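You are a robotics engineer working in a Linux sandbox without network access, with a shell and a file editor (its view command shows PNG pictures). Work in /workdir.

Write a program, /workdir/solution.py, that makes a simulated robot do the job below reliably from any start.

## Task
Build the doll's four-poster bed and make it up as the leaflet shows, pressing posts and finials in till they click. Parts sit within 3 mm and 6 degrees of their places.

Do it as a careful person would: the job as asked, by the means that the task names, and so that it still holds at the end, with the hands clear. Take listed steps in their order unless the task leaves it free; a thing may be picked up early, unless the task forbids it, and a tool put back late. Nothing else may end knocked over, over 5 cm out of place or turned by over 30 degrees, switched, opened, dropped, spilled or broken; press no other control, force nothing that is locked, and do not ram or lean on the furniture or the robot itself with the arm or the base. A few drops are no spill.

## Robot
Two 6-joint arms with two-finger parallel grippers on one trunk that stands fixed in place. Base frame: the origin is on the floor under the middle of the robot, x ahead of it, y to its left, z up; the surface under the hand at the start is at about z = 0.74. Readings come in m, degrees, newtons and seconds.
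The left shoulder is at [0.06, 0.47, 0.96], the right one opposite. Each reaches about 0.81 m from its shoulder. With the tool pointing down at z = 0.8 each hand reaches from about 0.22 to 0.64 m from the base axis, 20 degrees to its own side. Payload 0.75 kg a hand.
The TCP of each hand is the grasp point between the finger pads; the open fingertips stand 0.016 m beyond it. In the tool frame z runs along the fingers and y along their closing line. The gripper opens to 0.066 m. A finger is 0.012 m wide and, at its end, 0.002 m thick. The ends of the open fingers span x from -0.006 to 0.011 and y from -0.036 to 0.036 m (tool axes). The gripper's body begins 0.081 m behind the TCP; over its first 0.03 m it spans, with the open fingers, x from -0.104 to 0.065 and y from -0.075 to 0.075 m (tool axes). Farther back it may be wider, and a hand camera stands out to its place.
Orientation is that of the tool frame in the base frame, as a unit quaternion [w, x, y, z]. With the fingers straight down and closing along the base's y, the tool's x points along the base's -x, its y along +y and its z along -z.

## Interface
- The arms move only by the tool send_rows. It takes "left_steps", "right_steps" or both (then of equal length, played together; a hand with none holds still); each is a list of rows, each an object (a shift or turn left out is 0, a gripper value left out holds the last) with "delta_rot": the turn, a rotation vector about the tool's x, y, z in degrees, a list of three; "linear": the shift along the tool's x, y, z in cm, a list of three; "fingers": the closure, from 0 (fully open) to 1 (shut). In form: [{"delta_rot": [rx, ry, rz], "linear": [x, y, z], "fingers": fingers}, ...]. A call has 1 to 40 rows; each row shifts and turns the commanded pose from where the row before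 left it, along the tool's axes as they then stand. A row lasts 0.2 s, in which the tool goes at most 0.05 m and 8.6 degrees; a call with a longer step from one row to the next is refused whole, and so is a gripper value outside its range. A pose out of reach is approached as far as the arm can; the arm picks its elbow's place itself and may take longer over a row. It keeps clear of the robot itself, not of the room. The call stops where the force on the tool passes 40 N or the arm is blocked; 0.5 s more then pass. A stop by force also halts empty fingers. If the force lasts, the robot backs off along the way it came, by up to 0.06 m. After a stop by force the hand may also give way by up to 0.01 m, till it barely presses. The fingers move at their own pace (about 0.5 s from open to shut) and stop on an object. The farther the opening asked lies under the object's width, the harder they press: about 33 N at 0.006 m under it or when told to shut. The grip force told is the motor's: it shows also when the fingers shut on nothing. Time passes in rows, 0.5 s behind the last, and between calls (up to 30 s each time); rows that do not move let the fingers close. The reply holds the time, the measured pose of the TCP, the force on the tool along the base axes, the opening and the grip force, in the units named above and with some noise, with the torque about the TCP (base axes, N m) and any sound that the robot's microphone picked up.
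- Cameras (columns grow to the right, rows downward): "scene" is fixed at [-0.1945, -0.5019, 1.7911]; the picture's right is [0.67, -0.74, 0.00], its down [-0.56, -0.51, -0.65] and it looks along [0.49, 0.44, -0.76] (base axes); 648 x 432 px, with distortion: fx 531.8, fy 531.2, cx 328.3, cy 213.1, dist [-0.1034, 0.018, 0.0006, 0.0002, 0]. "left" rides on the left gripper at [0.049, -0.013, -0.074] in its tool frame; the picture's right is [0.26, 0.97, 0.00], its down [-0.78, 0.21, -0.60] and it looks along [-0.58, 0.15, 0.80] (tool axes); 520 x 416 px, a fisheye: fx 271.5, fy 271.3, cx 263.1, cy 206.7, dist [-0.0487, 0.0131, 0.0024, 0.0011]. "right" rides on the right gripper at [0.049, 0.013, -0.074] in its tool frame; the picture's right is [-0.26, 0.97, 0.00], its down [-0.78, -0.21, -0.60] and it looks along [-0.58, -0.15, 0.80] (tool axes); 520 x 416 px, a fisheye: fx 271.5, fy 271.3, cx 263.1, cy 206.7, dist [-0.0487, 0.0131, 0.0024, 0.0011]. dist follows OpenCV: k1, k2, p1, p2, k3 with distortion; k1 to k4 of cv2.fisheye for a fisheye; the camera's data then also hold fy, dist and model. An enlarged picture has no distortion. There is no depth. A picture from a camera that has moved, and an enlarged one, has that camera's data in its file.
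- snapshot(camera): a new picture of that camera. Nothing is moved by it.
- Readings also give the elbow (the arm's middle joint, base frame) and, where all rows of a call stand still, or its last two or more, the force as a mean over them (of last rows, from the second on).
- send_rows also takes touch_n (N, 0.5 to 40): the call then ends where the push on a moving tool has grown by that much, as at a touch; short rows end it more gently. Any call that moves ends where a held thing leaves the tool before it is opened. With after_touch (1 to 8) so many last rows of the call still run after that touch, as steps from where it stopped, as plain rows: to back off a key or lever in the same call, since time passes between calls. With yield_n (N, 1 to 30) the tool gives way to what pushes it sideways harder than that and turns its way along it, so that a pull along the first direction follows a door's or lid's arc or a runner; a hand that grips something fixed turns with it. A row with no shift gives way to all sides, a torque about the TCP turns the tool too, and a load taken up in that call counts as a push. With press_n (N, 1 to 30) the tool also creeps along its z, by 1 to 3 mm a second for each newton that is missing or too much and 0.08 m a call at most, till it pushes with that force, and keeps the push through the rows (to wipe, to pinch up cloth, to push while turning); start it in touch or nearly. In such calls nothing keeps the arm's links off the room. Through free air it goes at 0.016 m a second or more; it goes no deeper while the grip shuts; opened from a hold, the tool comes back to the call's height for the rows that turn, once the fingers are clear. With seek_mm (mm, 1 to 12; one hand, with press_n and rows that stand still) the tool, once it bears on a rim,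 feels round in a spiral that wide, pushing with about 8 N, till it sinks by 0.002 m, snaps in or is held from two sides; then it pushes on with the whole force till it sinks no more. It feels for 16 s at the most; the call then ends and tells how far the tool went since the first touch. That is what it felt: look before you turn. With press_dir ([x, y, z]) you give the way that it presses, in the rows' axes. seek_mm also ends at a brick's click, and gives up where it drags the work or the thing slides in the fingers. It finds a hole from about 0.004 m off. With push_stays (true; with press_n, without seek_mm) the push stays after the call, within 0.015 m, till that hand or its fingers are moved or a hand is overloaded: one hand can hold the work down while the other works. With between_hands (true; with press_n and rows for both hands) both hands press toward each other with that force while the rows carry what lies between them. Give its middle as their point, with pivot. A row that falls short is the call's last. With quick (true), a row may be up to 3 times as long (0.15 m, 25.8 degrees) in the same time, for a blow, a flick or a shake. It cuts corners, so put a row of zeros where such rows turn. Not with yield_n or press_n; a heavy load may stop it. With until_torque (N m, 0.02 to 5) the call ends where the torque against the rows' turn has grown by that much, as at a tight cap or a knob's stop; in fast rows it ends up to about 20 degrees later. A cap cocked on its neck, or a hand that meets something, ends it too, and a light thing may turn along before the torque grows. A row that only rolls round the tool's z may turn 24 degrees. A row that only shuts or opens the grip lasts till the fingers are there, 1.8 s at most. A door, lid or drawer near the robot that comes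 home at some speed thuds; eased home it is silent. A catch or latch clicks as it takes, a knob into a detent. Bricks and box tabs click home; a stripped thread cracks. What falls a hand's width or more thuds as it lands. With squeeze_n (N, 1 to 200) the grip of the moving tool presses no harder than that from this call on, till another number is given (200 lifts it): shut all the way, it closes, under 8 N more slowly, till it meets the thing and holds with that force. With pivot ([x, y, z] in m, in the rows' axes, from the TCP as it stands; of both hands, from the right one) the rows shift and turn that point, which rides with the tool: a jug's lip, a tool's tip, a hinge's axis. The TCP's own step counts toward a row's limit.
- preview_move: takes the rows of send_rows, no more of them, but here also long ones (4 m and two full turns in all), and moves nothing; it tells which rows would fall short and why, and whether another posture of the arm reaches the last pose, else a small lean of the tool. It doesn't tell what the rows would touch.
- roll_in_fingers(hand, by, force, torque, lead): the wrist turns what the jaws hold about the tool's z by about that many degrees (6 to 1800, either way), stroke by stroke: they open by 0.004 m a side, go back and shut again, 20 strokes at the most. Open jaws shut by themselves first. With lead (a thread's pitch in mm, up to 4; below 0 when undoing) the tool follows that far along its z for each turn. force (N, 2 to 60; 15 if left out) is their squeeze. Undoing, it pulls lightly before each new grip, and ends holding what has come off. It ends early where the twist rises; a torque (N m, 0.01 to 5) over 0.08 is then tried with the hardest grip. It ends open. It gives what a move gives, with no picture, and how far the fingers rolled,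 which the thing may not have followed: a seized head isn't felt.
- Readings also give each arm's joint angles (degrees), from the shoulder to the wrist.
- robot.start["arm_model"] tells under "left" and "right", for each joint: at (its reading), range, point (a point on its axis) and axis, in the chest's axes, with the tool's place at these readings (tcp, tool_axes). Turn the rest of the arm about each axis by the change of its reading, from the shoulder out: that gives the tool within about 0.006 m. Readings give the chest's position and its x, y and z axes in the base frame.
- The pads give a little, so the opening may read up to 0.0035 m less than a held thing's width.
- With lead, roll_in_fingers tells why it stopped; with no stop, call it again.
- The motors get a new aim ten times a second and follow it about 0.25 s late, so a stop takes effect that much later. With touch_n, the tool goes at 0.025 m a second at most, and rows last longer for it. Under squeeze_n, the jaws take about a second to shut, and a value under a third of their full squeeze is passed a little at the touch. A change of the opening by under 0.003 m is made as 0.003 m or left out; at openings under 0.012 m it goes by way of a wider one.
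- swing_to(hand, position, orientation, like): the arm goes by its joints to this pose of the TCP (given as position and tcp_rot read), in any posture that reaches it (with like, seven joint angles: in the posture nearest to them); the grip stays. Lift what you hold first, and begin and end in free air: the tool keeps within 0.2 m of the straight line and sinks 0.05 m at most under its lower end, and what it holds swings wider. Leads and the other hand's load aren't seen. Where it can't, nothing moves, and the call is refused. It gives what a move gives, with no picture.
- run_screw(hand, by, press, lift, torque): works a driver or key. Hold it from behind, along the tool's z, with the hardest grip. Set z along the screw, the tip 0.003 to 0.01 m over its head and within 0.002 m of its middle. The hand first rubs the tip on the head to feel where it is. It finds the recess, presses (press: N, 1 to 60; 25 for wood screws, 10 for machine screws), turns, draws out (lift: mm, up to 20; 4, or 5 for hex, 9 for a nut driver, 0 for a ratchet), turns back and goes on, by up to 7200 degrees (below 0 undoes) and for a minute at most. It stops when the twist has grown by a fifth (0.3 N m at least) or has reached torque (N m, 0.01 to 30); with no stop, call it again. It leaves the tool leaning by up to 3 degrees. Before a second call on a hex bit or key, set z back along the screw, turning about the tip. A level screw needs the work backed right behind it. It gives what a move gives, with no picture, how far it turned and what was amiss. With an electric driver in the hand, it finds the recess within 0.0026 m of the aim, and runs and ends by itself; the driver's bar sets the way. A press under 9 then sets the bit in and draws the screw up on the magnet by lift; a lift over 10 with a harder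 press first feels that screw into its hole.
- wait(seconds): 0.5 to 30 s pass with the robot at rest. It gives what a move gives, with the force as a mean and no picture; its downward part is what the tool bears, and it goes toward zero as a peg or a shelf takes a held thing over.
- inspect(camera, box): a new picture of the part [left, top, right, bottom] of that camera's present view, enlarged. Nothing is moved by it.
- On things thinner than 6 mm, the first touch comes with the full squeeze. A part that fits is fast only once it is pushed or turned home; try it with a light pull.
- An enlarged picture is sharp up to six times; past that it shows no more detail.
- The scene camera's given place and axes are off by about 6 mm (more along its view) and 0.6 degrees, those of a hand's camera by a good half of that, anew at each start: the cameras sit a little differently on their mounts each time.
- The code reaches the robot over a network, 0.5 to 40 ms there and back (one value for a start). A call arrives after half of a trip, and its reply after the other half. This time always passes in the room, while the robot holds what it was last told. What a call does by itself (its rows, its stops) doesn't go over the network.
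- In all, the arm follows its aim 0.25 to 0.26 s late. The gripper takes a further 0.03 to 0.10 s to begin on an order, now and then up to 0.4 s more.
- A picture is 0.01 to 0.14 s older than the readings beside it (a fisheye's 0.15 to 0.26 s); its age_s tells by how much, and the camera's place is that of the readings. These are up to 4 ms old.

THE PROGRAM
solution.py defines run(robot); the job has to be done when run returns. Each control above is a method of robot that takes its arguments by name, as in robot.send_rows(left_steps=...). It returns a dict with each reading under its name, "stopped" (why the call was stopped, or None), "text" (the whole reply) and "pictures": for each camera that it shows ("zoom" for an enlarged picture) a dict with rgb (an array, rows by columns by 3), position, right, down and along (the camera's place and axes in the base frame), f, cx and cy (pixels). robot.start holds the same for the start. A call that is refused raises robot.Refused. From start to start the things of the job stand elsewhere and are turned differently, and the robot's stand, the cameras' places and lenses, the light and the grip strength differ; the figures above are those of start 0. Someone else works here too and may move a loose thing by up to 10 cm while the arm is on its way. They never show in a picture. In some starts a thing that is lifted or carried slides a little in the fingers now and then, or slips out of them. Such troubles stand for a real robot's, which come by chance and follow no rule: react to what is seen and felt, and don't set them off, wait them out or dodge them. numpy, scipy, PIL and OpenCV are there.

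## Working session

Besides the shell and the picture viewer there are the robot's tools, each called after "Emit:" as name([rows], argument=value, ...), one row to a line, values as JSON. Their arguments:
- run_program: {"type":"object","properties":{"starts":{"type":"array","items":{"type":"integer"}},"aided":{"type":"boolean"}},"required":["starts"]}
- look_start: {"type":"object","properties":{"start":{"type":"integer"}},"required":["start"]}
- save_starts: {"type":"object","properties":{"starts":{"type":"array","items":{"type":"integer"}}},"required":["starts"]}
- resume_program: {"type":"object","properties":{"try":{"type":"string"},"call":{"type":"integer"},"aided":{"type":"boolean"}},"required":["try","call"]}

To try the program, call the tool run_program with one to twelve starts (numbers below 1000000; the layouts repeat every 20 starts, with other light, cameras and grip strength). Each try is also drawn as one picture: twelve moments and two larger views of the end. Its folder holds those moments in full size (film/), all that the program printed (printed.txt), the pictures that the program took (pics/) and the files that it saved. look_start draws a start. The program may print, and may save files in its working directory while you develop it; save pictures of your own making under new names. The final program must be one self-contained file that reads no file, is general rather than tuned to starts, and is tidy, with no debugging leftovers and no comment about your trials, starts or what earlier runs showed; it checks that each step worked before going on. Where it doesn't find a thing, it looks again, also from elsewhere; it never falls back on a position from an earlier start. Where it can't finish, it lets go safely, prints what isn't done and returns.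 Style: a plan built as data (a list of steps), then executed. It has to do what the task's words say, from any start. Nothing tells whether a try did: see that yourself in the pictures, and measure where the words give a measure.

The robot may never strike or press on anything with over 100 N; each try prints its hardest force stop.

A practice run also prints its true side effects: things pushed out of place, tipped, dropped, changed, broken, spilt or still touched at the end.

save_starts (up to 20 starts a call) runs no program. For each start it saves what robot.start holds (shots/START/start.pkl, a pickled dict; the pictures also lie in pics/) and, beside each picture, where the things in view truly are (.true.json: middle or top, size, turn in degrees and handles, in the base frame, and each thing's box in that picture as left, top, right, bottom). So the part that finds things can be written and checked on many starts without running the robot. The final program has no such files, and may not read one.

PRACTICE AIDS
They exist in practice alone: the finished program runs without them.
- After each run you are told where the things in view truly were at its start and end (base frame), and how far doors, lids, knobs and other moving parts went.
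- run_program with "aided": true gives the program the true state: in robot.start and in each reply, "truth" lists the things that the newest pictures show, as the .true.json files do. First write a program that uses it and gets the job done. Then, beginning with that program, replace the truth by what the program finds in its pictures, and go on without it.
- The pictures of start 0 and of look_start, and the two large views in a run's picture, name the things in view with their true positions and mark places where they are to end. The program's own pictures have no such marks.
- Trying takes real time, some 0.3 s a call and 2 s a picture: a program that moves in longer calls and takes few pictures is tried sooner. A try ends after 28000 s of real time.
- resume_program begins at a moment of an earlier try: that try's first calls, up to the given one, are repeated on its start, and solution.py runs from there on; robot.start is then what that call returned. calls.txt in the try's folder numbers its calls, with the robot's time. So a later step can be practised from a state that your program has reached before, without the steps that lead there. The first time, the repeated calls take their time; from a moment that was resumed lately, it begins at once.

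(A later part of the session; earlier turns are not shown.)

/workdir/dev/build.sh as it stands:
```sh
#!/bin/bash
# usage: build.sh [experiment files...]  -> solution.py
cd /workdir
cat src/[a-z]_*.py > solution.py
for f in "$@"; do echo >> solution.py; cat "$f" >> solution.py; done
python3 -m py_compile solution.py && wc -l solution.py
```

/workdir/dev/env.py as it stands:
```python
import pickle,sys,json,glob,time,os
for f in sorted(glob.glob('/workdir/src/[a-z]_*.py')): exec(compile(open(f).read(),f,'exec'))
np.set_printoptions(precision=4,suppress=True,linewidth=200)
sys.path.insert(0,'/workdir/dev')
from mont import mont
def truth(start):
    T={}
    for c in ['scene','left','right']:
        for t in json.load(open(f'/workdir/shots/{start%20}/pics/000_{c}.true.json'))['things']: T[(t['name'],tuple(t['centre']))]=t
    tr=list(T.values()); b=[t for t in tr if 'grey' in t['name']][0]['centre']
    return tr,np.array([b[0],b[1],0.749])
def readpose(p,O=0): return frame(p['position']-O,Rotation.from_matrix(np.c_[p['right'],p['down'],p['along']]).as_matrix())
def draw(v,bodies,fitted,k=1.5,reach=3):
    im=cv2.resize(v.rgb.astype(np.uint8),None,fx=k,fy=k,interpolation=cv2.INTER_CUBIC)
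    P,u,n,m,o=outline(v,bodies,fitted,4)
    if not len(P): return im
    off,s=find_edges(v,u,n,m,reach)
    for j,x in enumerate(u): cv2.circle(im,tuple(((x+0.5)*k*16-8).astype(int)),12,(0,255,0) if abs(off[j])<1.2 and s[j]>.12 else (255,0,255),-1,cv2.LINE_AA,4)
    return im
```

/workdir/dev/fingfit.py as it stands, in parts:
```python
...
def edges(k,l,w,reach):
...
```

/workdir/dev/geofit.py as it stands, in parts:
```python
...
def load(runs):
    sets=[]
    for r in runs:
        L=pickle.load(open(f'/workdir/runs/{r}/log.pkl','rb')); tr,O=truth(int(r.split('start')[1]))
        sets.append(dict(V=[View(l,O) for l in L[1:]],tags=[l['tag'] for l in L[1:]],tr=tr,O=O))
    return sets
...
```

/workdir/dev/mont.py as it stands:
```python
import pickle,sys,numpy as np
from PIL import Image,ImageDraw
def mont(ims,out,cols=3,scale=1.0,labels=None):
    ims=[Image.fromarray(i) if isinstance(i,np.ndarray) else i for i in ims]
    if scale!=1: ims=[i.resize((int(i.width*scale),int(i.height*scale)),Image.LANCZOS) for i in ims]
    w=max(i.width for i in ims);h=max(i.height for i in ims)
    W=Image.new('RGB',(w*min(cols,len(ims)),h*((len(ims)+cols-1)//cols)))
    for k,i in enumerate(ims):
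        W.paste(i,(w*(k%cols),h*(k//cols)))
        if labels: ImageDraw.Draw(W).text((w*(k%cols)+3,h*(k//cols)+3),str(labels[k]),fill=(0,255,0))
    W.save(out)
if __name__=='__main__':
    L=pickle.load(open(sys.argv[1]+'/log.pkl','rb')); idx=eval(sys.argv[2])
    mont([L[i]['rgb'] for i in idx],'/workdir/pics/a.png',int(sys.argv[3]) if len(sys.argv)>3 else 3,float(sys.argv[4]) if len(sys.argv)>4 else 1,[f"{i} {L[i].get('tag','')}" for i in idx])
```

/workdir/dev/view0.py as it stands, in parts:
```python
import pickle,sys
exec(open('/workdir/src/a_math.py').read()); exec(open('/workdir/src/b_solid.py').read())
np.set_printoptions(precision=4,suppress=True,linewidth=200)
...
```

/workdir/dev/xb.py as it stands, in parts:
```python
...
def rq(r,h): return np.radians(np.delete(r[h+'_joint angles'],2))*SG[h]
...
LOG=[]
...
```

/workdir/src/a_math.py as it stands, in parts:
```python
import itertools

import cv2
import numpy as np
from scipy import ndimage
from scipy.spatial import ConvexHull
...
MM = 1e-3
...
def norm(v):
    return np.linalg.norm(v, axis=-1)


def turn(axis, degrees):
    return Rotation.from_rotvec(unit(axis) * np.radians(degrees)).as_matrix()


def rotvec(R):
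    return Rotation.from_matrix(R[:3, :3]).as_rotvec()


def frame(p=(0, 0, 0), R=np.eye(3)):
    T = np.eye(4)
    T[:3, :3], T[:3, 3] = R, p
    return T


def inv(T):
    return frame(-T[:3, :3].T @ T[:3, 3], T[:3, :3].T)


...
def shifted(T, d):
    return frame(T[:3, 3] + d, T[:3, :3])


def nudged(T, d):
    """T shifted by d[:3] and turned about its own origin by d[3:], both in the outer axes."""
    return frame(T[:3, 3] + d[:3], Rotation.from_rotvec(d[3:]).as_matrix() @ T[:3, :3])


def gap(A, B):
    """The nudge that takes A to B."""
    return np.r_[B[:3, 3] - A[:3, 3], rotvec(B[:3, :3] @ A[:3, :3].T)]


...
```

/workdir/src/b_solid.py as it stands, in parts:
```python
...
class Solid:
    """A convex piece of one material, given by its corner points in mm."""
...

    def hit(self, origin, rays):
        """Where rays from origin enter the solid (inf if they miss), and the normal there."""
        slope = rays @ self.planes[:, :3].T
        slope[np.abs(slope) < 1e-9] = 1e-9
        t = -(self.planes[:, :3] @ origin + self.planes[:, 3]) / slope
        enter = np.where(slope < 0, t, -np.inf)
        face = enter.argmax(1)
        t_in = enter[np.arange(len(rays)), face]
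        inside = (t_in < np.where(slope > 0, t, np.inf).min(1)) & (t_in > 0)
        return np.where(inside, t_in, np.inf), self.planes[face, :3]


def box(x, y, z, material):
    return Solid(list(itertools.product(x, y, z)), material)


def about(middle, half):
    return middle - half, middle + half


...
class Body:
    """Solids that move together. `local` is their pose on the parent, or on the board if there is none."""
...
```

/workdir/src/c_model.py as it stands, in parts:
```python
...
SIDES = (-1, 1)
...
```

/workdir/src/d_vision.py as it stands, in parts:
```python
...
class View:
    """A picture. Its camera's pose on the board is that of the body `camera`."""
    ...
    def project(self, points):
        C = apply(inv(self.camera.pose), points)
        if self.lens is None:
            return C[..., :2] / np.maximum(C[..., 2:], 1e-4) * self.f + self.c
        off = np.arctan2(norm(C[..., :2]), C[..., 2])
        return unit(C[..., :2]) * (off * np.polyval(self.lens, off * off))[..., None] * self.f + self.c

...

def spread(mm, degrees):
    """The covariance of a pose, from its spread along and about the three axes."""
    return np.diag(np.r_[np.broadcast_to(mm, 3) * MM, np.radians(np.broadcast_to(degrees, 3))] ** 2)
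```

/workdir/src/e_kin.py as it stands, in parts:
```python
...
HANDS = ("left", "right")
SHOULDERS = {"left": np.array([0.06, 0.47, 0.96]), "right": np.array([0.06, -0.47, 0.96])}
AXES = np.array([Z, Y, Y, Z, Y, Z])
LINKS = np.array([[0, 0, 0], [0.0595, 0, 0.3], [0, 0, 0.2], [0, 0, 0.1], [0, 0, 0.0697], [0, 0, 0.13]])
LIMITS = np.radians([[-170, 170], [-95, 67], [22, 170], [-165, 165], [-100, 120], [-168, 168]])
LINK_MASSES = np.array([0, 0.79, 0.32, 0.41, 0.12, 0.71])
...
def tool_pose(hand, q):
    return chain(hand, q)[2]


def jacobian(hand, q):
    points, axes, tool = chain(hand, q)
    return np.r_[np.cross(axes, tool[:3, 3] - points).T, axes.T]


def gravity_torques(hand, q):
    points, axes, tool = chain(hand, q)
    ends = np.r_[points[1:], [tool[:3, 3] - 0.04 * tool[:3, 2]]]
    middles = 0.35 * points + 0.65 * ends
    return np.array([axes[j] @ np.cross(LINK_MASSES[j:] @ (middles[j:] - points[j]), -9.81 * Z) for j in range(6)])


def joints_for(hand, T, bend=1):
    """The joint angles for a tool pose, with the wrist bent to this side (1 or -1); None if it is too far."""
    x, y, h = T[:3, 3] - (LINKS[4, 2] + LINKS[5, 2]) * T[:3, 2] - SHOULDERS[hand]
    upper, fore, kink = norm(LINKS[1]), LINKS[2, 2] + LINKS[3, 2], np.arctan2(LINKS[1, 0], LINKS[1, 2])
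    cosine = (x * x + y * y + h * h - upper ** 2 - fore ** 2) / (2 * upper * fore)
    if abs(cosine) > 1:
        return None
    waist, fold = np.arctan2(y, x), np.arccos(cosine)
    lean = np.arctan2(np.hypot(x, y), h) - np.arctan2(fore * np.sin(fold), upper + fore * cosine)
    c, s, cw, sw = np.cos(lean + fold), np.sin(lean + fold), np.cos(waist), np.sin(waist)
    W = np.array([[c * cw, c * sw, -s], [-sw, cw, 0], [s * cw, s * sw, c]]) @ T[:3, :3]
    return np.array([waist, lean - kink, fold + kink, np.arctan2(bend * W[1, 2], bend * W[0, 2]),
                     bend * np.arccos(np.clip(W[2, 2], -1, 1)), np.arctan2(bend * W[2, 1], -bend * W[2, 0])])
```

View /workdir/pics/a.png

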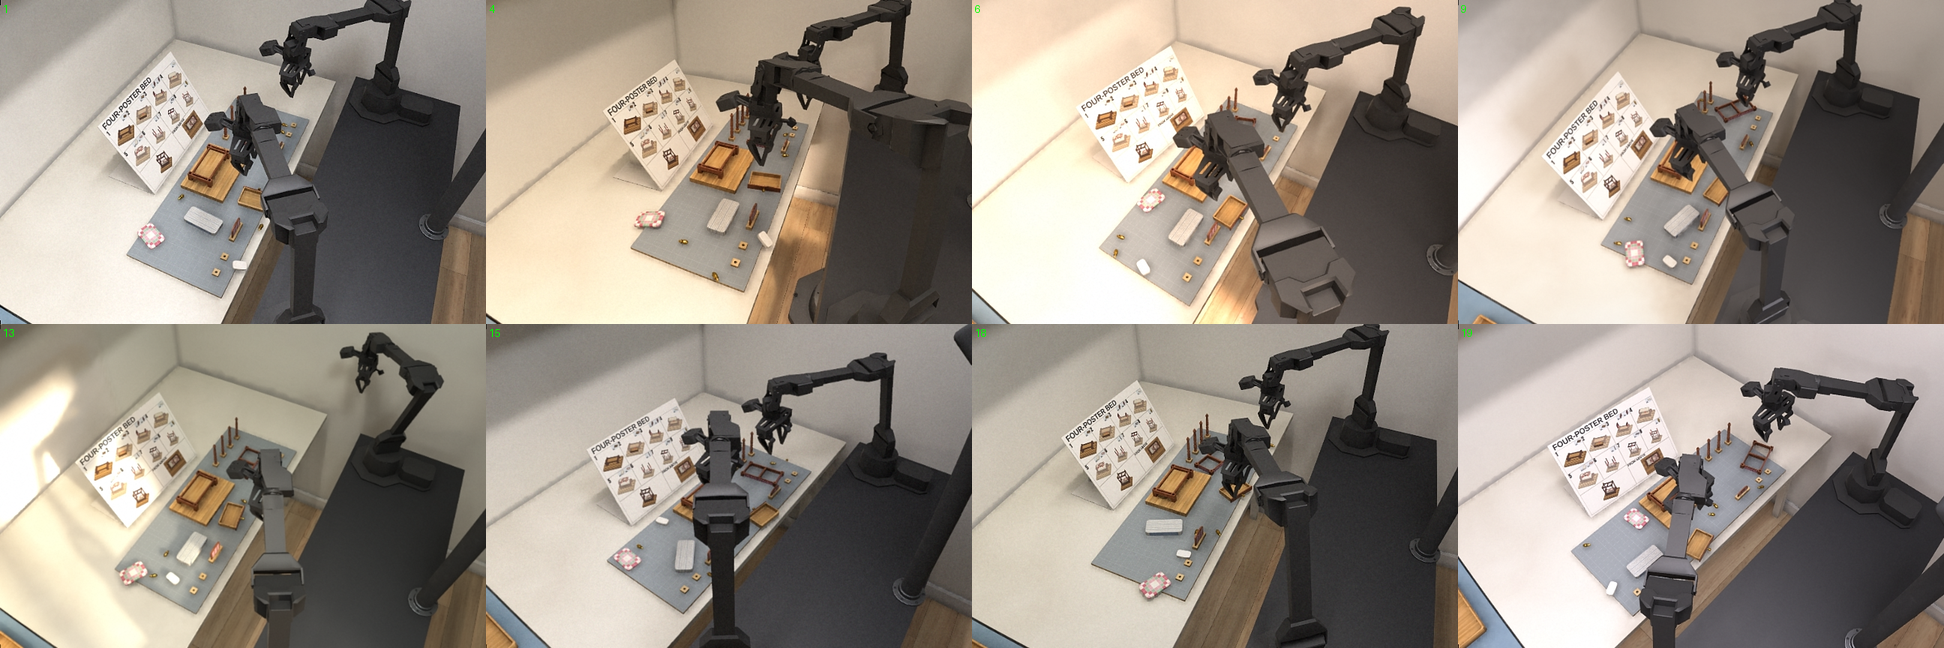

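```bash
cd /workdir && python3 - <<'EOF'
import re
s=open('src/e_kin.py').read()
i=s.index('def joints_for')
s=s[:i]+'''def joints_for(hand, T):
    """The joint angles for one tool pose or an array of them; NaN where it is too far."""
    x, y, h = np.moveaxis(T[..., :3, 3] - (LINKS[4, 2] + LINKS[5, 2]) * T[..., :3, 2] - SHOULDERS[hand], -1, 0)
    upper, fore, kink = norm(LINKS[1]), LINKS[2, 2] + LINKS[3, 2], np.arctan2(LINKS[1, 0], LINKS[1, 2])
    cosine = (x * x + y * y + h * h - upper ** 2 - fore ** 2) / (2 * upper * fore)
    waist, fold = np.arctan2(y, x), np.arccos(np.where(np.abs(cosine) > 1, np.nan, cosine))
    lean = np.arctan2(np.hypot(x, y), h) - np.arctan2(fore * np.sin(fold), upper + fore * cosine)
    c, s, cw, sw = np.cos(lean + fold), np.sin(lean + fold), np.cos(waist), np.sin(waist)
    forearm = np.stack([c * cw, c * sw, -s, -sw, cw, 0 * c, s * cw, s * sw, c], -1).reshape(*np.shape(c), 3, 3)
    W = forearm @ T[..., :3, :3]
    return np.stack([waist, lean - kink, fold + kink, np.arctan2(W[..., 1, 2], W[..., 0, 2]),
                     np.arccos(np.clip(W[..., 2, 2], -1, 1)), np.arctan2(W[..., 2, 1], -W[..., 2, 0])], -1)


def slack(q):
    """How many degrees the joints have left to their limits; below 0 where out of reach."""
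    return np.degrees(np.nan_to_num(np.minimum(q - LIMITS[:, 0], LIMITS[:, 1] - q), nan=-1.0).min(-1))


# The hand, in mm of the tool's frame.
TIP = np.array([3.4, 0, 16]) * MM
FULL_OPENING = 66 * MM


def camera_mount(hand):
    a = 1 if hand == "left" else -1
    axes = np.c_[[a * 0.256, 0.9666, 0], [-0.776, a * 0.206, -0.597], [-0.577, a * 0.153, 0.802]]
    return frame(np.array([48.8, -a * 13, -74.2]) * MM, Rotation.from_matrix(axes).as_matrix())


def finger_solids(side, opening=0.0):
    """A shut finger's tip and its root, set out to this opening."""
    sections = [(16, -1.54, 8.34, -0.13, 1.73), (-28, -17.56, 16.92, 4.39, 21.58), (-33, -19.4, 17.9, 4.9, 23.5),
                (-50, -27, 28, 6.7, 26.3), (-81, -21, 21, 7.5, 28)]
    corners = [[(x, side * (y + opening / 2 / MM), z) for x in s[1:3] for y in s[3:]] for s in sections for z in s[:1]]
    return [Solid(np.concatenate(corners[:2]), "black"), Solid(np.concatenate(corners[1:]), "black")]


def palm_solids(hand):
    """What lies behind the fingers, with some mm to spare: rail, motor, the two cameras."""
    side = -13 if hand == "left" else 13
    mount = [(-36, -112), (-36, -138), (-78, -143), (-119, -121), (-107, -90), (-70, -106)]
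    cube = [(20, -94), (50, -100), (71, -82), (60, -66), (38, -79), (20, -84)]
    return [box((-26, 26), (-79, 79), (-104, -77), "black"), box((-41, 35), (-34, 34), (-104, -80), "black"),
            box((-41, 30), (-38, 38), (-215, -104), "black"),
            Solid([(x, y, z) for x, z in mount for y in (-27, 27)], "black"),
            Solid([(x, y, z) for x, z in cube for y in about(side, 14)], "black")]
'''
s=s.replace("LIMITS = np.radians([[-170, 170], [-95, 67], [22, 170], [-165, 165], [-100, 120], [-168, 168]])",
"LIMITS = np.radians([[-85, 85], [-60, 68], [19, 165], [-160, 160], [9, 122], [-170, 170]])")
open('src/e_kin.py','w').write(s)

s=open('src/b_solid.py').read()
s=s.replace('''    def hit(self, origin, rays):''','''    @functools.cached_property
    def wire(self):
        """Points along the edges."""
        return thinned(np.concatenate([np.linspace(a, b, int(norm(b - a) / 0.003) + 2) for a, b in self.ends]), 1.5 * MM)

    def hit(self, origin, rays):''')
open('src/b_solid.py','w').write(s)
s=open('src/a_math.py').read()
s=s.replace("import itertools\n","import functools\nimport itertools\n")
s+='''

def thinned(points, spacing):
    return points[np.unique(np.round(points / spacing), axis=0, return_index=True)[1]]


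def spread(mm, degrees):
    """The covariance of a pose, from its spread along and about the three axes."""
    return np.diag(np.r_[np.broadcast_to(mm, 3) * MM, np.radians(np.broadcast_to(degrees, 3))] ** 2)
'''
open('src/a_math.py','w').write(s)
s=open('src/d_vision.py').read()
s=s[:s.index('\n\ndef spread')]
open('src/d_vision.py','w').write(s)
EOF
python3 - <<'EOF'
import pickle
r=pickle.load(open('/workdir/runs/013_start2/log.pkl','rb'))
print({k:(v if k not in('rgb','read') else 0) for k,v in r[1].items()})
EOF
cat runs/013_start2/calls.txt | head -8
```

```text
{'position': array([0.3565, 0.5939, 1.1222]), 'right': array([-0.6344,  0.7708, -0.0596]), 'down': array([0.4702, 0.4459, 0.7616]), 'along': array([ 0.6135,  0.4552, -0.6452]), 'f': 433.8, 'cx': 267.4, 'cy': 227.6, 'age_s': 0.18, 'rgb': 0, 'cam': 'left', 'box': [130, 90, 390, 350], 'tag': 0, 'read': 0}
1 2.2 s swing_to
2 3.6 s send_rows
3 3.6 s snapshot
4 3.6 s inspect
5 5.1 s send_rows
6 5.2 s inspect
7 6.7 s send_rows
8 6.7 s snapshot
```

```bash
cd /workdir && cat > src/f_arm.py <<'EOF'


# ---------------------------------------------------------------- an arm: what it reads, where it is, how it moves
class Trouble(Exception):
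    """Something did not go as meant."""


class Offsets:
    """How the tool's true pose on the board follows from the joint readings; learnt from the pictures.

    The state holds five errors for each joint (fixed, by load, two by angle, and one that holds only
    near the present posture), then nudges of the arm's foot and of the tool.
    """
    NEARBY = np.radians(0.2)

    def __init__(self, hand, board):
        self.hand, self.board = hand, board
        self.state, self.posture = np.zeros(42), np.zeros(6)
        joints = np.radians(np.r_[[2] * 6, 0, 0.12, 0.3, 0.4, 0.4, 0.1, [0.3] * 12])
        self.covariance = block_diag(np.diag(joints ** 2), np.eye(6) * self.NEARBY ** 2,
                                     spread((12, 12, 6), (0.3, 0.3, 1)), spread(0.5, 0.4))

    def fading(self, q):
        return np.r_[np.ones(24), np.full(6, np.exp(-norm(q - self.posture) / np.radians(40))), np.ones(12)]

    def terms(self, q):
        return np.hstack([np.diag(t) for t in (np.ones(6), gravity_torques(self.hand, q), np.sin(q), np.cos(q), np.ones(6))])

    def foot(self):
        shoulder = frame(SHOULDERS[self.hand])
        return shifted(nudged(shoulder, self.state[30:36]), -self.board) @ inv(shoulder)

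    def joint_errors(self, q):
        return self.terms(q) @ (self.state * self.fading(q))[:30]

    def pose(self, q):
        return self.foot() @ tool_pose(self.hand, q + self.joint_errors(q)) @ nudged(np.eye(4), self.state[36:])

    def rough_joints(self, T):
        return joints_for(self.hand, inv(self.foot()) @ T @ inv(nudged(np.eye(4), self.state[36:])))

    def joints(self, T):
        q = rough = self.rough_joints(T)
        for _ in range(3):
            q = rough - self.joint_errors(q)
        return q

    def linearised(self, q):
        T, fading = tool_pose(self.hand, q), self.fading(q)
        lever = np.eye(6)
        lever[:3, 3:] = np.cross(np.eye(3), T[:3, 3] - SHOULDERS[self.hand]).T
        effect = np.c_[jacobian(self.hand, q) @ self.terms(q), lever, block_diag(T[:3, :3], T[:3, :3])]
        return effect, self.covariance * np.outer(fading, fading) + np.diag((1 - fading ** 2) * self.NEARBY ** 2)

    def doubt(self, q):
        """The covariance of the pose at these readings."""
        effect, covariance = self.linearised(q)
        return effect @ covariance @ effect.T + spread(0.15, 0.03)

    def learn(self, q, pose, doubt):
        """Take in that the pictures narrowed the pose at these readings to this, with that covariance."""
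        prior = self.doubt(q)
        effect, covariance = self.linearised(q)
        gain = covariance @ effect.T @ np.linalg.inv(prior)
        self.state, self.posture = self.state * self.fading(q), q
        for _ in range(2):
            self.state = self.state + gain @ gap(self.pose(q), pose)
        self.covariance = covariance - gain @ (prior - doubt) @ gain.T * 0.98


class Lead:
    """How far a joint's command has to lie ahead of it, against sag, play and friction; learnt while moving."""

    def __init__(self, hand):
        self.hand = hand
        self.state = np.radians(np.c_[np.zeros(6), [0, 0.16, 0.15, 0.15, 0.15, 0], [0.4, 0.65, 0.5, 0.2, 0.2, 0.3]])
        self.covariance = np.tile(np.diag(np.radians([0.1, 0.08, 0.2]) ** 2), (6, 1, 1))

    def terms(self, q, way):
        return np.c_[np.ones(6), -gravity_torques(self.hand, q), way]

    def at(self, q, way):
        return (self.terms(q, way) * self.state).sum(1)

    def way(self, q, aim):
        """On which side of its play each joint's command stands, from -1 to 1."""
        return np.clip((aim - q - self.at(q, np.zeros(6))) / self.state[:, 2], -1.2, 1.2)

    def learn(self, q, aim, way, moved, travel):
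        self.covariance[:, 0, 0] += np.radians(0.02) ** 2 + np.radians(0.12) ** 2 * min(travel, 1)
        self.covariance[:, 2, 2] += np.radians(0.015) ** 2
        for j, terms in zip(np.flatnonzero(moved), self.terms(q, way)[moved]):
            lean = self.covariance[j] @ terms
            variance = terms @ lean + np.radians(0.1) ** 2
            self.state[j] += lean / variance * np.clip(aim[j] - q[j] - terms @ self.state[j], *np.radians([-0.7, 0.7]))
            self.covariance[j] -= np.outer(lean, lean) / variance
        self.state[:, 2] = np.maximum(self.state[:, 2], np.radians(0.05))


class Arm:
    STIFFNESS = np.degrees([3.0, 4.6, 4.0, 1.0, 1.9, 0.5])

    def __init__(self, robot, hand, board):
        self.robot, self.hand = robot, hand
        self.side = 1 if hand == "left" else -1
        self.signs = np.where(AXES[:, 2] == 1, -self.side, 1)
        self.offsets, self.lead = Offsets(hand, board), Lead(hand)
        self.tool = Body(palm_solids(hand))
        self.camera = Body(local=camera_mount(hand), parent=self.tool)
        tips, roots = zip(*(finger_solids(side) for side in SIDES))
        self.tips = [Body([tip], parent=self.tool) for tip in tips]
        self.bodies = [self.tool, *self.tips, *(Body([root], parent=tip) for root, tip in zip(roots, self.tips))]
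        self.mat_tone, self.clicked, self.aim = None, False, None
        self.read(robot.start)

    def read(self, reply):
        """Take the readings: the joints are refined by the tool's position, which is given more finely."""
        q = np.radians(np.delete(reply[self.hand + "_joint angles"], 2)) * self.signs
        miss = reply[self.hand + "_position"] - tool_pose(self.hand, q)[:3, 3]
        J = jacobian(self.hand, q)[:3]
        self.q = q + J.T @ np.linalg.solve(J @ J.T + 0.1 ** 2 * np.eye(3), miss)
        self.force = np.array(reply[self.hand + "_ft_force"])
        self.torque = np.array(reply[self.hand + "_torque"])
        self.opening = reply[self.hand + "_width"]
        self.clicked |= "click" in reply["text"]
        self.tool.local = self.offsets.pose(self.q)
        for side, tip in zip(SIDES, self.tips):
            tip.local = frame(side * self.opening / 2 * Y)

    @property
    def pose(self):
        return self.tool.local

    def take_command(self):
        """Set the command to where the arm stands, so that it is known again."""
        aim = self.q + self.lead.at(self.q, np.zeros(6))
        T = tool_pose(self.hand, aim)
        x, y, z, w = Rotation.from_matrix(T[:3, :3]).as_quat().tolist()
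        self.read(self.robot.swing_to(hand=self.hand, position=T[:3, 3].tolist(), orientation=[w, x, y, z],
                                      like=np.insert(np.degrees(aim) * self.signs, 2, 0).tolist()))
        self.aim = aim

    def send(self, aims, rest=1, **grip):
        """Take the command through these joint angles, a row for each, or more where they lie far apart."""
        rows, last = [], self.aim
        for aim in np.clip(aims, LIMITS[:, 0] - np.radians(3), LIMITS[:, 1] + np.radians(1.5)):
            step = gap(tool_pose(self.hand, last), tool_pose(self.hand, aim))
            count = int(max(norm(step[:3]) / 0.044, np.degrees(norm(step[3:])) / 7.8)) + 1
            poses = [tool_pose(self.hand, q) for q in np.linspace(last, aim, count + 1)]
            steps = [inv(A) @ B for A, B in zip(poses, poses[1:])]
            rows += [{"linear": (100 * D[:3, 3]).tolist(), "delta_rot": np.degrees(rotvec(D)).tolist()} for D in steps]
            last = aim
        rows += [{} for _ in range(rest)]
        self.aim = last
        for start in range(0, len(rows), 40):
            reply = self.robot.send_rows(**{self.hand + "_steps": rows[start:start + 40]})
            self.read(reply)
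            if reply["stopped"]:
                self.take_command()
                raise Trouble(f"the {self.hand} arm {reply['stopped']}")

    def follow(self, path, free=True):
        """Move the joints through these angles. Moves in free air teach the lead."""
        start, anchor = self.q, self.q
        way, moved, aims = self.lead.way(self.q, self.aim), np.zeros(6, bool), []
        for q in path:
            going = np.abs(q - anchor) > np.radians(0.03)
            way, anchor, moved = np.where(going, np.sign(q - anchor), way), np.where(going, q, anchor), moved | going
            aims.append(q + self.lead.at(q, way))
        self.send(aims)
        if free:
            self.lead.learn(self.q, self.aim, way, moved, norm(self.q - start))

    def straight(self, T, step):
        """Joint angles along the straight way to a pose on the board."""
        way = gap(self.pose, T)
        count = int(max(norm(way[:3]), 0.2 * norm(way[3:])) / step) + 1
        path = np.array([self.offsets.joints(nudged(self.pose, way * k / count)) for k in range(1, count + 1)])
        if slack(path).min() < -2:
            raise Trouble(f"the {self.hand} arm cannot reach there")
        return path

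    def move(self, T, step=8 * MM, free=True):
        self.follow(self.straight(T, step), free)

    def settle(self, T, point, size, within, tries=5):
        """Bring a point of the tool (in its frame) to where it lies in pose T, with as few joints as will do.

        A turn counts as the shift that it gives at this size; height counts less than the level directions.
        """
        weights = np.array([1, 1, 0.5, size, size, size])
        for attempt in range(tries + 1):
            here = self.pose @ frame(point)
            miss = weights * gap(here, T @ frame(point))
            if norm(miss) < within or attempt == tries:
                return norm(miss)
            J = jacobian(self.hand, self.q)
            J[:3] += np.cross(J[3:].T, here[:3, 3] - self.pose[:3, 3]).T
            J *= weights[:, None]
            jitter = (np.radians(0.05) * norm(J.T)) ** 2
            options = []
            for use in itertools.product((0, 1), repeat=6):
                A = J * use
                step = np.linalg.solve(A.T @ A + 0.01 ** 2 * np.eye(6), A.T @ miss)
                options.append((norm(miss - J @ step) ** 2 + jitter @ use + 1 - max(use), step))
            self.follow([self.q + min(options, key=lambda option: option[0])[1]])

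    def grip(self, opening, squeeze=200):
        rows = [{"fingers": float(np.clip(1 - opening / FULL_OPENING, 0, 1))}]
        self.read(self.robot.send_rows(**{self.hand + "_steps": rows}, squeeze_n=squeeze))

    def picture(self, points=None, margin=12):
        """A picture from the hand's camera: the whole, or enlarged round these points of the board."""
        if points is None:
            reply = self.robot.snapshot(camera=self.hand)
        else:
            pixels = np.clip(self.whole.project(points), 0, self.whole.size)
            half = np.clip(np.ptp(pixels, axis=0).max() / 2 + margin, 44, 150)
            middle = np.clip((pixels.min(0) + pixels.max(0)) / 2, half, self.whole.size - half)
            reply = self.robot.inspect(camera=self.hand, box=np.r_[middle - half, middle + half].astype(int).tolist())
        self.read(reply)
        return View(next(iter(reply["pictures"].values())), self.camera)
EOF
sed -i 's/^from scipy import ndimage/from scipy import ndimage\nfrom scipy.linalg import block_diag/' src/a_math.py
python3 - <<'EOF'
s=open('/workdir/src/f_arm.py').read()
s=s.replace("""        self.mat_tone, self.clicked""","""        self.whole = View(robot.start["pictures"][hand], self.camera)
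        self.mat_tone, self.clicked""").replace("rest=1, **grip)","rest=1)")
open('/workdir/src/f_arm.py','w').write(s)
EOF
cat >> dev/xb.py <<'EOF'
def vantage0(arm,point,dist,el,az):
    sight=turn(Z,az)@turn(Y,el)@X; s=arm.camera.local[:3,:3]@turn(X,15)@Z
    R=Rotation.align_vectors([sight,turn(Z,az)@Y],[s,Y],weights=[1000,1])[0].as_matrix()
    return frame(point-dist*sight-R@arm.camera.local[:3,3],R)
EOF
cat > dev/x1.py <<'EOF'
def run(robot):
    print(robot.snapshot(camera='scene').keys())
    for h in HANDS:
        a=Arm(robot,h,np.array([.5,0,.749])); a.take_command()
        for k,(x,y) in enumerate([(0,.1),(-.08,.33),(.07,.3),(-.08,.08)]):
            P=np.array([x,y*a.side,0]); d=P+[.5,0,0]-SHOULDERS[h]; az=np.degrees(np.arctan2(d[1],d[0]))*.6
            for el in(80,75,70,65,60,55,50):
                T=vantage0(a,P,.3,el,az); q=a.offsets.joints(T)
                if slack(q)>3: break
            a.follow(np.linspace(a.q,q,3)[1:]); e=gap(a.pose,T)
            if k==0: a.grip(.02)
            if k==1: a.grip(.066)
            print(h,el,np.degrees(q).round(),(e[:3]*1e3).round(1),end=' ')
            if k==0:
                for i in range(3): print(round(a.settle(T,TIP,.03,.0004,1)*1e3,2),end=' ')
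            print()
            r=robot.snapshot(camera=h); LOG.append(dict(r['pictures'][h],cam=h,box=None,read={k:v for k,v in r.items() if k not in('pictures','truth')},truth=r['truth']))
            if k<2:
                r=robot.inspect(camera=h,box=[130,70,390,330]); LOG.append(dict(r['pictures']['zoom'],cam=h,box=1,read={k:v for k,v in r.items() if k not in('pictures','truth')}))
        a.follow([np.radians([0,-25,115,0,80,0])]); print(np.degrees(a.lead.state).round(2).T.tolist())
    pickle.dump(LOG,open('log.pkl','wb'))
EOF
dev/build.sh dev/xb.py dev/x1.py
```

```text
808 solution.py
```

Emit:
run_program(starts=[13], aided=true)

```text
start 13: the program crashed; ended at 14 s after 18 calls; force stops 0; side effects: none; picture: runs/014_start13/film.png
truly, at the start (base frame, m): linen trundle middle [0.461, -0.057, 0.758], turned -80.0 degrees; headboard middle [0.44, 0.105, 0.777], turned -90.0 degrees; footboard middle [0.44, -0.265, 0.766], turned -90.0 degrees; striped mattress middle [0.52, 0.125, 0.758], turned -90.0 degrees; patchwork quilt middle [0.642, 0.293, 0.753], turned -116.0 degrees; bed pillow middle [0.517, 0.247, 0.755], turned 80.0 degrees; canopy frame middle [0.54, -0.31, 0.757], turned -90.0 degrees; bed post middle [0.645, -0.245, 0.808], turned -90.0 degrees; bed post middle [0.645, -0.303, 0.808], turned -90.0 degrees; bed post middle [0.645, -0.361, 0.808], turned -90.0 degrees; bed post middle [0.645, -0.419, 0.808], turned -90.0 degrees; brass finial middle [0.578, 0.269, 0.755], turned 38.0 degrees; brass finial middle [0.587, 0.182, 0.755], turned -89.0 degrees; brass finial middle [0.46, -0.135, 0.755], turned -7.0 degrees; brass finial middle [0.476, -0.403, 0.755], turned 38.0 degrees; grey project board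 middle [0.55, -0.08, 0.751], turned -90.0 degrees
truly, at the end (base frame, m): linen trundle middle [0.461, -0.057, 0.758], turned -80.0 degrees; headboard middle [0.44, 0.105, 0.777], turned -90.0 degrees; footboard middle [0.44, -0.265, 0.766], turned -90.0 degrees; striped mattress middle [0.52, 0.125, 0.758], turned -90.0 degrees; patchwork quilt middle [0.642, 0.293, 0.753], turned -116.0 degrees; bed pillow middle [0.517, 0.247, 0.755], turned 80.0 degrees; canopy frame middle [0.54, -0.31, 0.757], turned -90.0 degrees; bed post middle [0.645, -0.245, 0.808], turned -90.0 degrees; bed post middle [0.645, -0.303, 0.808], turned -90.0 degrees; bed post middle [0.645, -0.361, 0.808], turned -90.0 degrees; bed post middle [0.645, -0.419, 0.808], turned -90.0 degrees; brass finial middle [0.578, 0.269, 0.755], turned 38.0 degrees; brass finial middle [0.587, 0.182, 0.755], turned -89.0 degrees; brass finial middle [0.46, -0.135, 0.755], turned -7.0 degrees; brass finial middle [0.476, -0.403, 0.755], turned 38.0 degrees; grey project board middle [0.55, -0.08, 0.751], turned -90.0 degrees
dict_keys(['stopped', 'text', 'taken', 'truth', 'pictures'])
left 75 [-38.  45.  39.  -6. 100. -13.] [-4.4 -2.5 -2.1] 1.12 1.03 2.39 
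left 80 [-18.  11.  96.  -6.  84.  -2.] [0.2 0.6 1.4] 
left 80 [-16.  46.  38.  -6. 106.  -5.] [ 0.1  2.  -0.6] 
left 80 [-44.  42.  46.  -8. 101. -16.] [2.6 2.5 2.4] 
Traceback (most recent call last):
  File "solution.py", line 807, in run
    a.follow([np.radians([0,-25,115,0,80,0])]); print(np.degrees(a.lead.state).round(2).T.tolist())
    ~~~~~~~~^^^^^^^^^^^^^^^^^^^^^^^^^^^^^^^^^^
  File "solution.py", line 705, in follow
    self.send(aims)
    ~~~~~~~~~^^^^^^
  File "solution.py", line 691, in send
    reply = self.robot.send_rows(**{self.hand + "_steps": rows[start:start + 40]})
Refused: row 1 steps farther than a row can; nothing moved
```

```bash
cd /workdir && cat > dev/a1.py <<'EOF'
exec(open('/workdir/dev/env.py').read()); exec(open('/workdir/dev/xb.py').read())
L=pickle.load(open(f'runs/010_start1/log.pkl','rb')); h='right'
def qf(r):
    q=rq(r,h); J=jacobian(h,q)[:3]; return q+J.T@np.linalg.solve(J@J.T+.01*np.eye(3),r[h+'_position']-tool_pose(h,q)[:3,3])
C=np.array([l[2] for l in L]); Q=np.array([qf(l[3]) for l in L]); A=joints_for(h,C); E=np.degrees(Q-A)
for i in list(range(56,84,1))+list(range(200,224)): print(L[i][0],L[i][1],np.degrees(A[i]).round(2),E[i].round(2))
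S=slice(28,84); R=Rotation.from_matrix(C[S,:3,:3])
for name,f,g in(('rv',lambda:R.as_rotvec(),Rotation.from_rotvec),('q',lambda:R.as_quat(),Rotation.from_quat),('xyz',lambda:R.as_euler('xyz'),lambda x:Rotation.from_euler('xyz',x)),('XYZ',lambda:R.as_euler('XYZ'),lambda x:Rotation.from_euler('XYZ',x)),('mat',lambda:R.as_matrix(),Rotation.from_matrix)):
    for st in(.002,.005,.01,np.radians(.5),np.radians(1)):
        T=C[S].copy(); T[:,:3,:3]=g(np.round(f()/st)*st).as_matrix(); D=joints_for(h,T)-A[S]
        c=[np.corrcoef(D[:,j],E[S,j])[0,1] for j in(3,4,5)]
        if max(c)>.35: print(name,st,np.round(c,2))
EOF
python3 dev/a1.py
```

```text
roll 1 [35.   30.   70.   10.   60.   29.48] [-0.    1.03  0.49  0.1  -0.02 -0.68]
roll 1 [35.   30.   70.   10.   60.   30.48] [-0.01  1.03  0.45 -0.    0.25 -0.38]
roll 1 [35.   30.   70.   10.   60.   31.48] [-0.03  1.03  0.46 -0.11  0.25 -0.28]
roll 1 [35.   30.   70.   10.   60.   32.48] [-0.02  1.01  0.48  0.09  0.08 -0.48]
roll 1 [35.   30.   70.   10.   60.   33.48] [-0.04  1.01  0.52 -0.11 -0.09 -0.38]
roll 1 [35.   30.   70.   10.   60.   34.48] [-0.02  0.98  0.61 -0.21  0.12 -0.28]
roll 1 [35.   30.   70.   10.   60.   35.48] [-0.    1.01  0.58  0.   -0.03 -0.48]
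roll 1 [35.   30.   70.   10.   60.   36.48] [-0.    1.    0.57 -0.1   0.38 -0.28]
roll 1 [35.   30.   70.   10.   60.   37.48] [-0.07  0.99  0.55 -0.22  0.16 -0.28]
roll 1 [35.   30.   70.   10.   60.   38.48] [-0.01  0.99  0.58 -0.   -0.01 -0.58]
roll 1 [35.   30.   70.   10.   60.   39.48] [-0.02  0.99  0.59 -0.11 -0.01 -0.38]
roll 1 [35.   30.   70.   10.   60.   40.48] [-0.03  1.02  0.58  0.19  0.37 -0.58]
roll 1 [35.   30.   70.   10.   60.   41.48] [-0.    1.03  0.56 -0.1   0.26 -0.18]
roll 1 [35.   30.   70.   10.   60.   42.48] [-0.    1.02  0.56 -0.3   0.27 -0.18]
roll 4 [35.   30.   70.   10.   60.   46.48] [-0.    1.03  0.54 -0.3   0.22 -0.48]
roll 4 [35.   30.   70.   10.   60.   50.48] [-0.03  1.01  0.53 -0.01  0.02 -0.38]
roll 4 [35.   30.   70.   10.   60.   54.48] [-0.    1.04  0.49 -0.1   0.48 -0.48]
roll 4 [35.   30.   70.   10.   60.   58.48] [-0.03  1.04  0.47 -0.01  0.46 -0.68]
roll 4 [35.   30.   70.   10.   60.   62.48] [-0.04  1.01  0.51 -0.11  0.3  -0.38]
roll 4 [35.   30.   70.   10.   60.   66.48] [-0.01  1.02  0.49 -0.2  -0.02 -0.18]
roll 4 [35.   30.   70.   10.   60.   70.48] [-0.02  1.03  0.47 -0.    0.36 -0.38]
roll 4 [35.   30.   70.   10.   60.   74.48] [ 0.    1.02  0.48 -0.1   0.17 -0.38]
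roll 4 [35.   30.   70.   10.   60.   78.48] [-0.02  1.02  0.5  -0.   -0.11 -0.48]
roll 4 [35.   30.   70.   10.   60.   82.48] [-0.03  1.04  0.46  0.09  0.05 -0.58]
roll 4 [35.   30.   70.   10.   60.   86.48] [-0.02  1.03  0.49 -0.    0.08 -0.38]
roll 4 [35.   30.   70.   10.   60.   90.48] [-0.02  1.04  0.47 -0.   -0.14 -0.18]
roll 4 [35.   30.   70.   10.   60.   94.48] [-0.01  1.04  0.51 -0.1   0.09 -0.38]
roll 4 [35.   30.   70.   10.   60.   98.48] [-0.01  1.03  0.53 -0.01 -0.09 -0.68]
side 1 [37.65 34.38 77.15 10.38 48.2  99.07] [-0.57  0.86  0.35  0.12  0.38 -0.47]
side 1 [37.77 34.39 77.13 10.32 48.19 99.21] [-0.69  0.86  0.36  0.17  0.39 -0.51]
side 1 [37.88 34.4  77.11 10.27 48.18 99.35] [-0.58  0.83  0.37  0.13  0.4  -0.45]
side 1 [38.   34.41 77.09 10.22 48.17 99.5 ] [-0.52  0.82  0.4   0.08  0.41 -0.4 ]
side 1 [38.11 34.42 77.07 10.16 48.16 99.64] [-0.62  0.81  0.42  0.13  0.42 -0.44]
side 1 [38.23 34.43 77.05 10.11 48.15 99.78] [-0.5   0.81  0.43  0.1   0.43 -0.38]
side 1 [38.34 34.44 77.03 10.06 48.14 99.93] [-0.6   0.8   0.44  0.15  0.43 -0.43]
side 1 [ 38.46  34.46  77.01  10.    48.13 100.07] [-0.56  0.78  0.46  0.1   0.44 -0.47]
side 1 [ 38.57  34.47  76.99   9.95  48.12 100.21] [-0.5   0.75  0.45  0.04  0.4  -0.41]
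side 1 [ 38.69  34.48  76.97   9.9   48.11 100.36] [-0.6   0.75  0.46  0.1   0.4  -0.56]
side 3 [ 39.03  34.52  76.9    9.73  48.09 100.79] [-0.51  0.75  0.49  0.07  0.41 -0.39]
side 3 [ 39.37  34.57  76.82   9.57  48.07 101.22] [-0.61  0.71  0.55  0.12  0.42 -0.52]
side 3 [ 39.72  34.61  76.73   9.41  48.05 101.65] [-0.58  0.67  0.57  0.1   0.46 -0.45]
side 3 [ 40.06  34.66  76.64   9.24  48.04 102.08] [-0.54  0.67  0.64  0.16  0.43 -0.48]
side 3 [ 40.4   34.72  76.54   9.08  48.03 102.52] [-0.5   0.59  0.63  0.12  0.45 -0.42]
side 3 [ 40.74  34.78  76.44   8.91  48.03 102.95] [-0.53  0.52  0.73  0.19  0.35 -0.45]
side 3 [ 41.08  34.84  76.33   8.75  48.03 103.38] [-0.49  0.51  0.75  0.15  0.35 -0.38]
side 3 [ 41.42  34.9   76.22   8.58  48.03 103.82] [-0.5   0.51  0.66  0.13  0.35 -0.42]
side 3 [ 41.77  34.97  76.09   8.41  48.03 104.25] [-0.49  0.51  0.77  0.08  0.35 -0.45]
side 3 [ 42.11  35.04  75.96   8.24  48.04 104.68] [-0.44  0.46  0.81  0.15  0.34 -0.38]
side 3 [ 42.45  35.12  75.83   8.08  48.06 105.12] [-0.53  0.41  0.86  0.13  0.33 -0.42]
side 3 [ 42.78  35.2   75.69   7.91  48.08 105.55] [-0.5   0.46  0.79  0.09  0.32 -0.45]
side 3 [ 43.12  35.28  75.54   7.74  48.1  105.98] [-0.53  0.43  0.76  0.06  0.3  -0.48]
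side 3 [ 43.46  35.37  75.39   7.57  48.12 106.41] [-0.45  0.4   0.73  0.13  0.3  -0.41]
```

```bash
cd /workdir; ls; ls src dev; wc -l src/*.py dev/*.py
```

```text
__pycache__
dev
pics
runs
shots
solution.py
src
start0
dev:
a1.py
base.py
build.sh
col.py
env.py
errfit.py
fin.py
fingfit.py
geofit.py
kin0.py
loc.pkl
loc.py
mont.py
partfit.py
partfit2.py
pick.py
scene_poses.pkl
view0.py
x1.py
xb.py

src:
a_math.py
b_solid.py
c_model.py
d_vision.py
e_kin.py
f_arm.py
   77 src/a_math.py
  103 src/b_solid.py
   76 src/c_model.py
  192 src/d_vision.py
   86 src/e_kin.py
  223 src/f_arm.py
   12 dev/a1.py
   52 dev/base.py
   15 dev/col.py
   19 dev/env.py
   17 dev/errfit.py
   11 dev/fin.py
   50 dev/fingfit.py
   62 dev/geofit.py
   26 dev/kin0.py
   31 dev/loc.py
   14 dev/mont.py
   21 dev/partfit.py
   66 dev/partfit2.py
   27 dev/pick.py
   66 dev/view0.py
   21 dev/x1.py
   28 dev/xb.py
 1295 total
```

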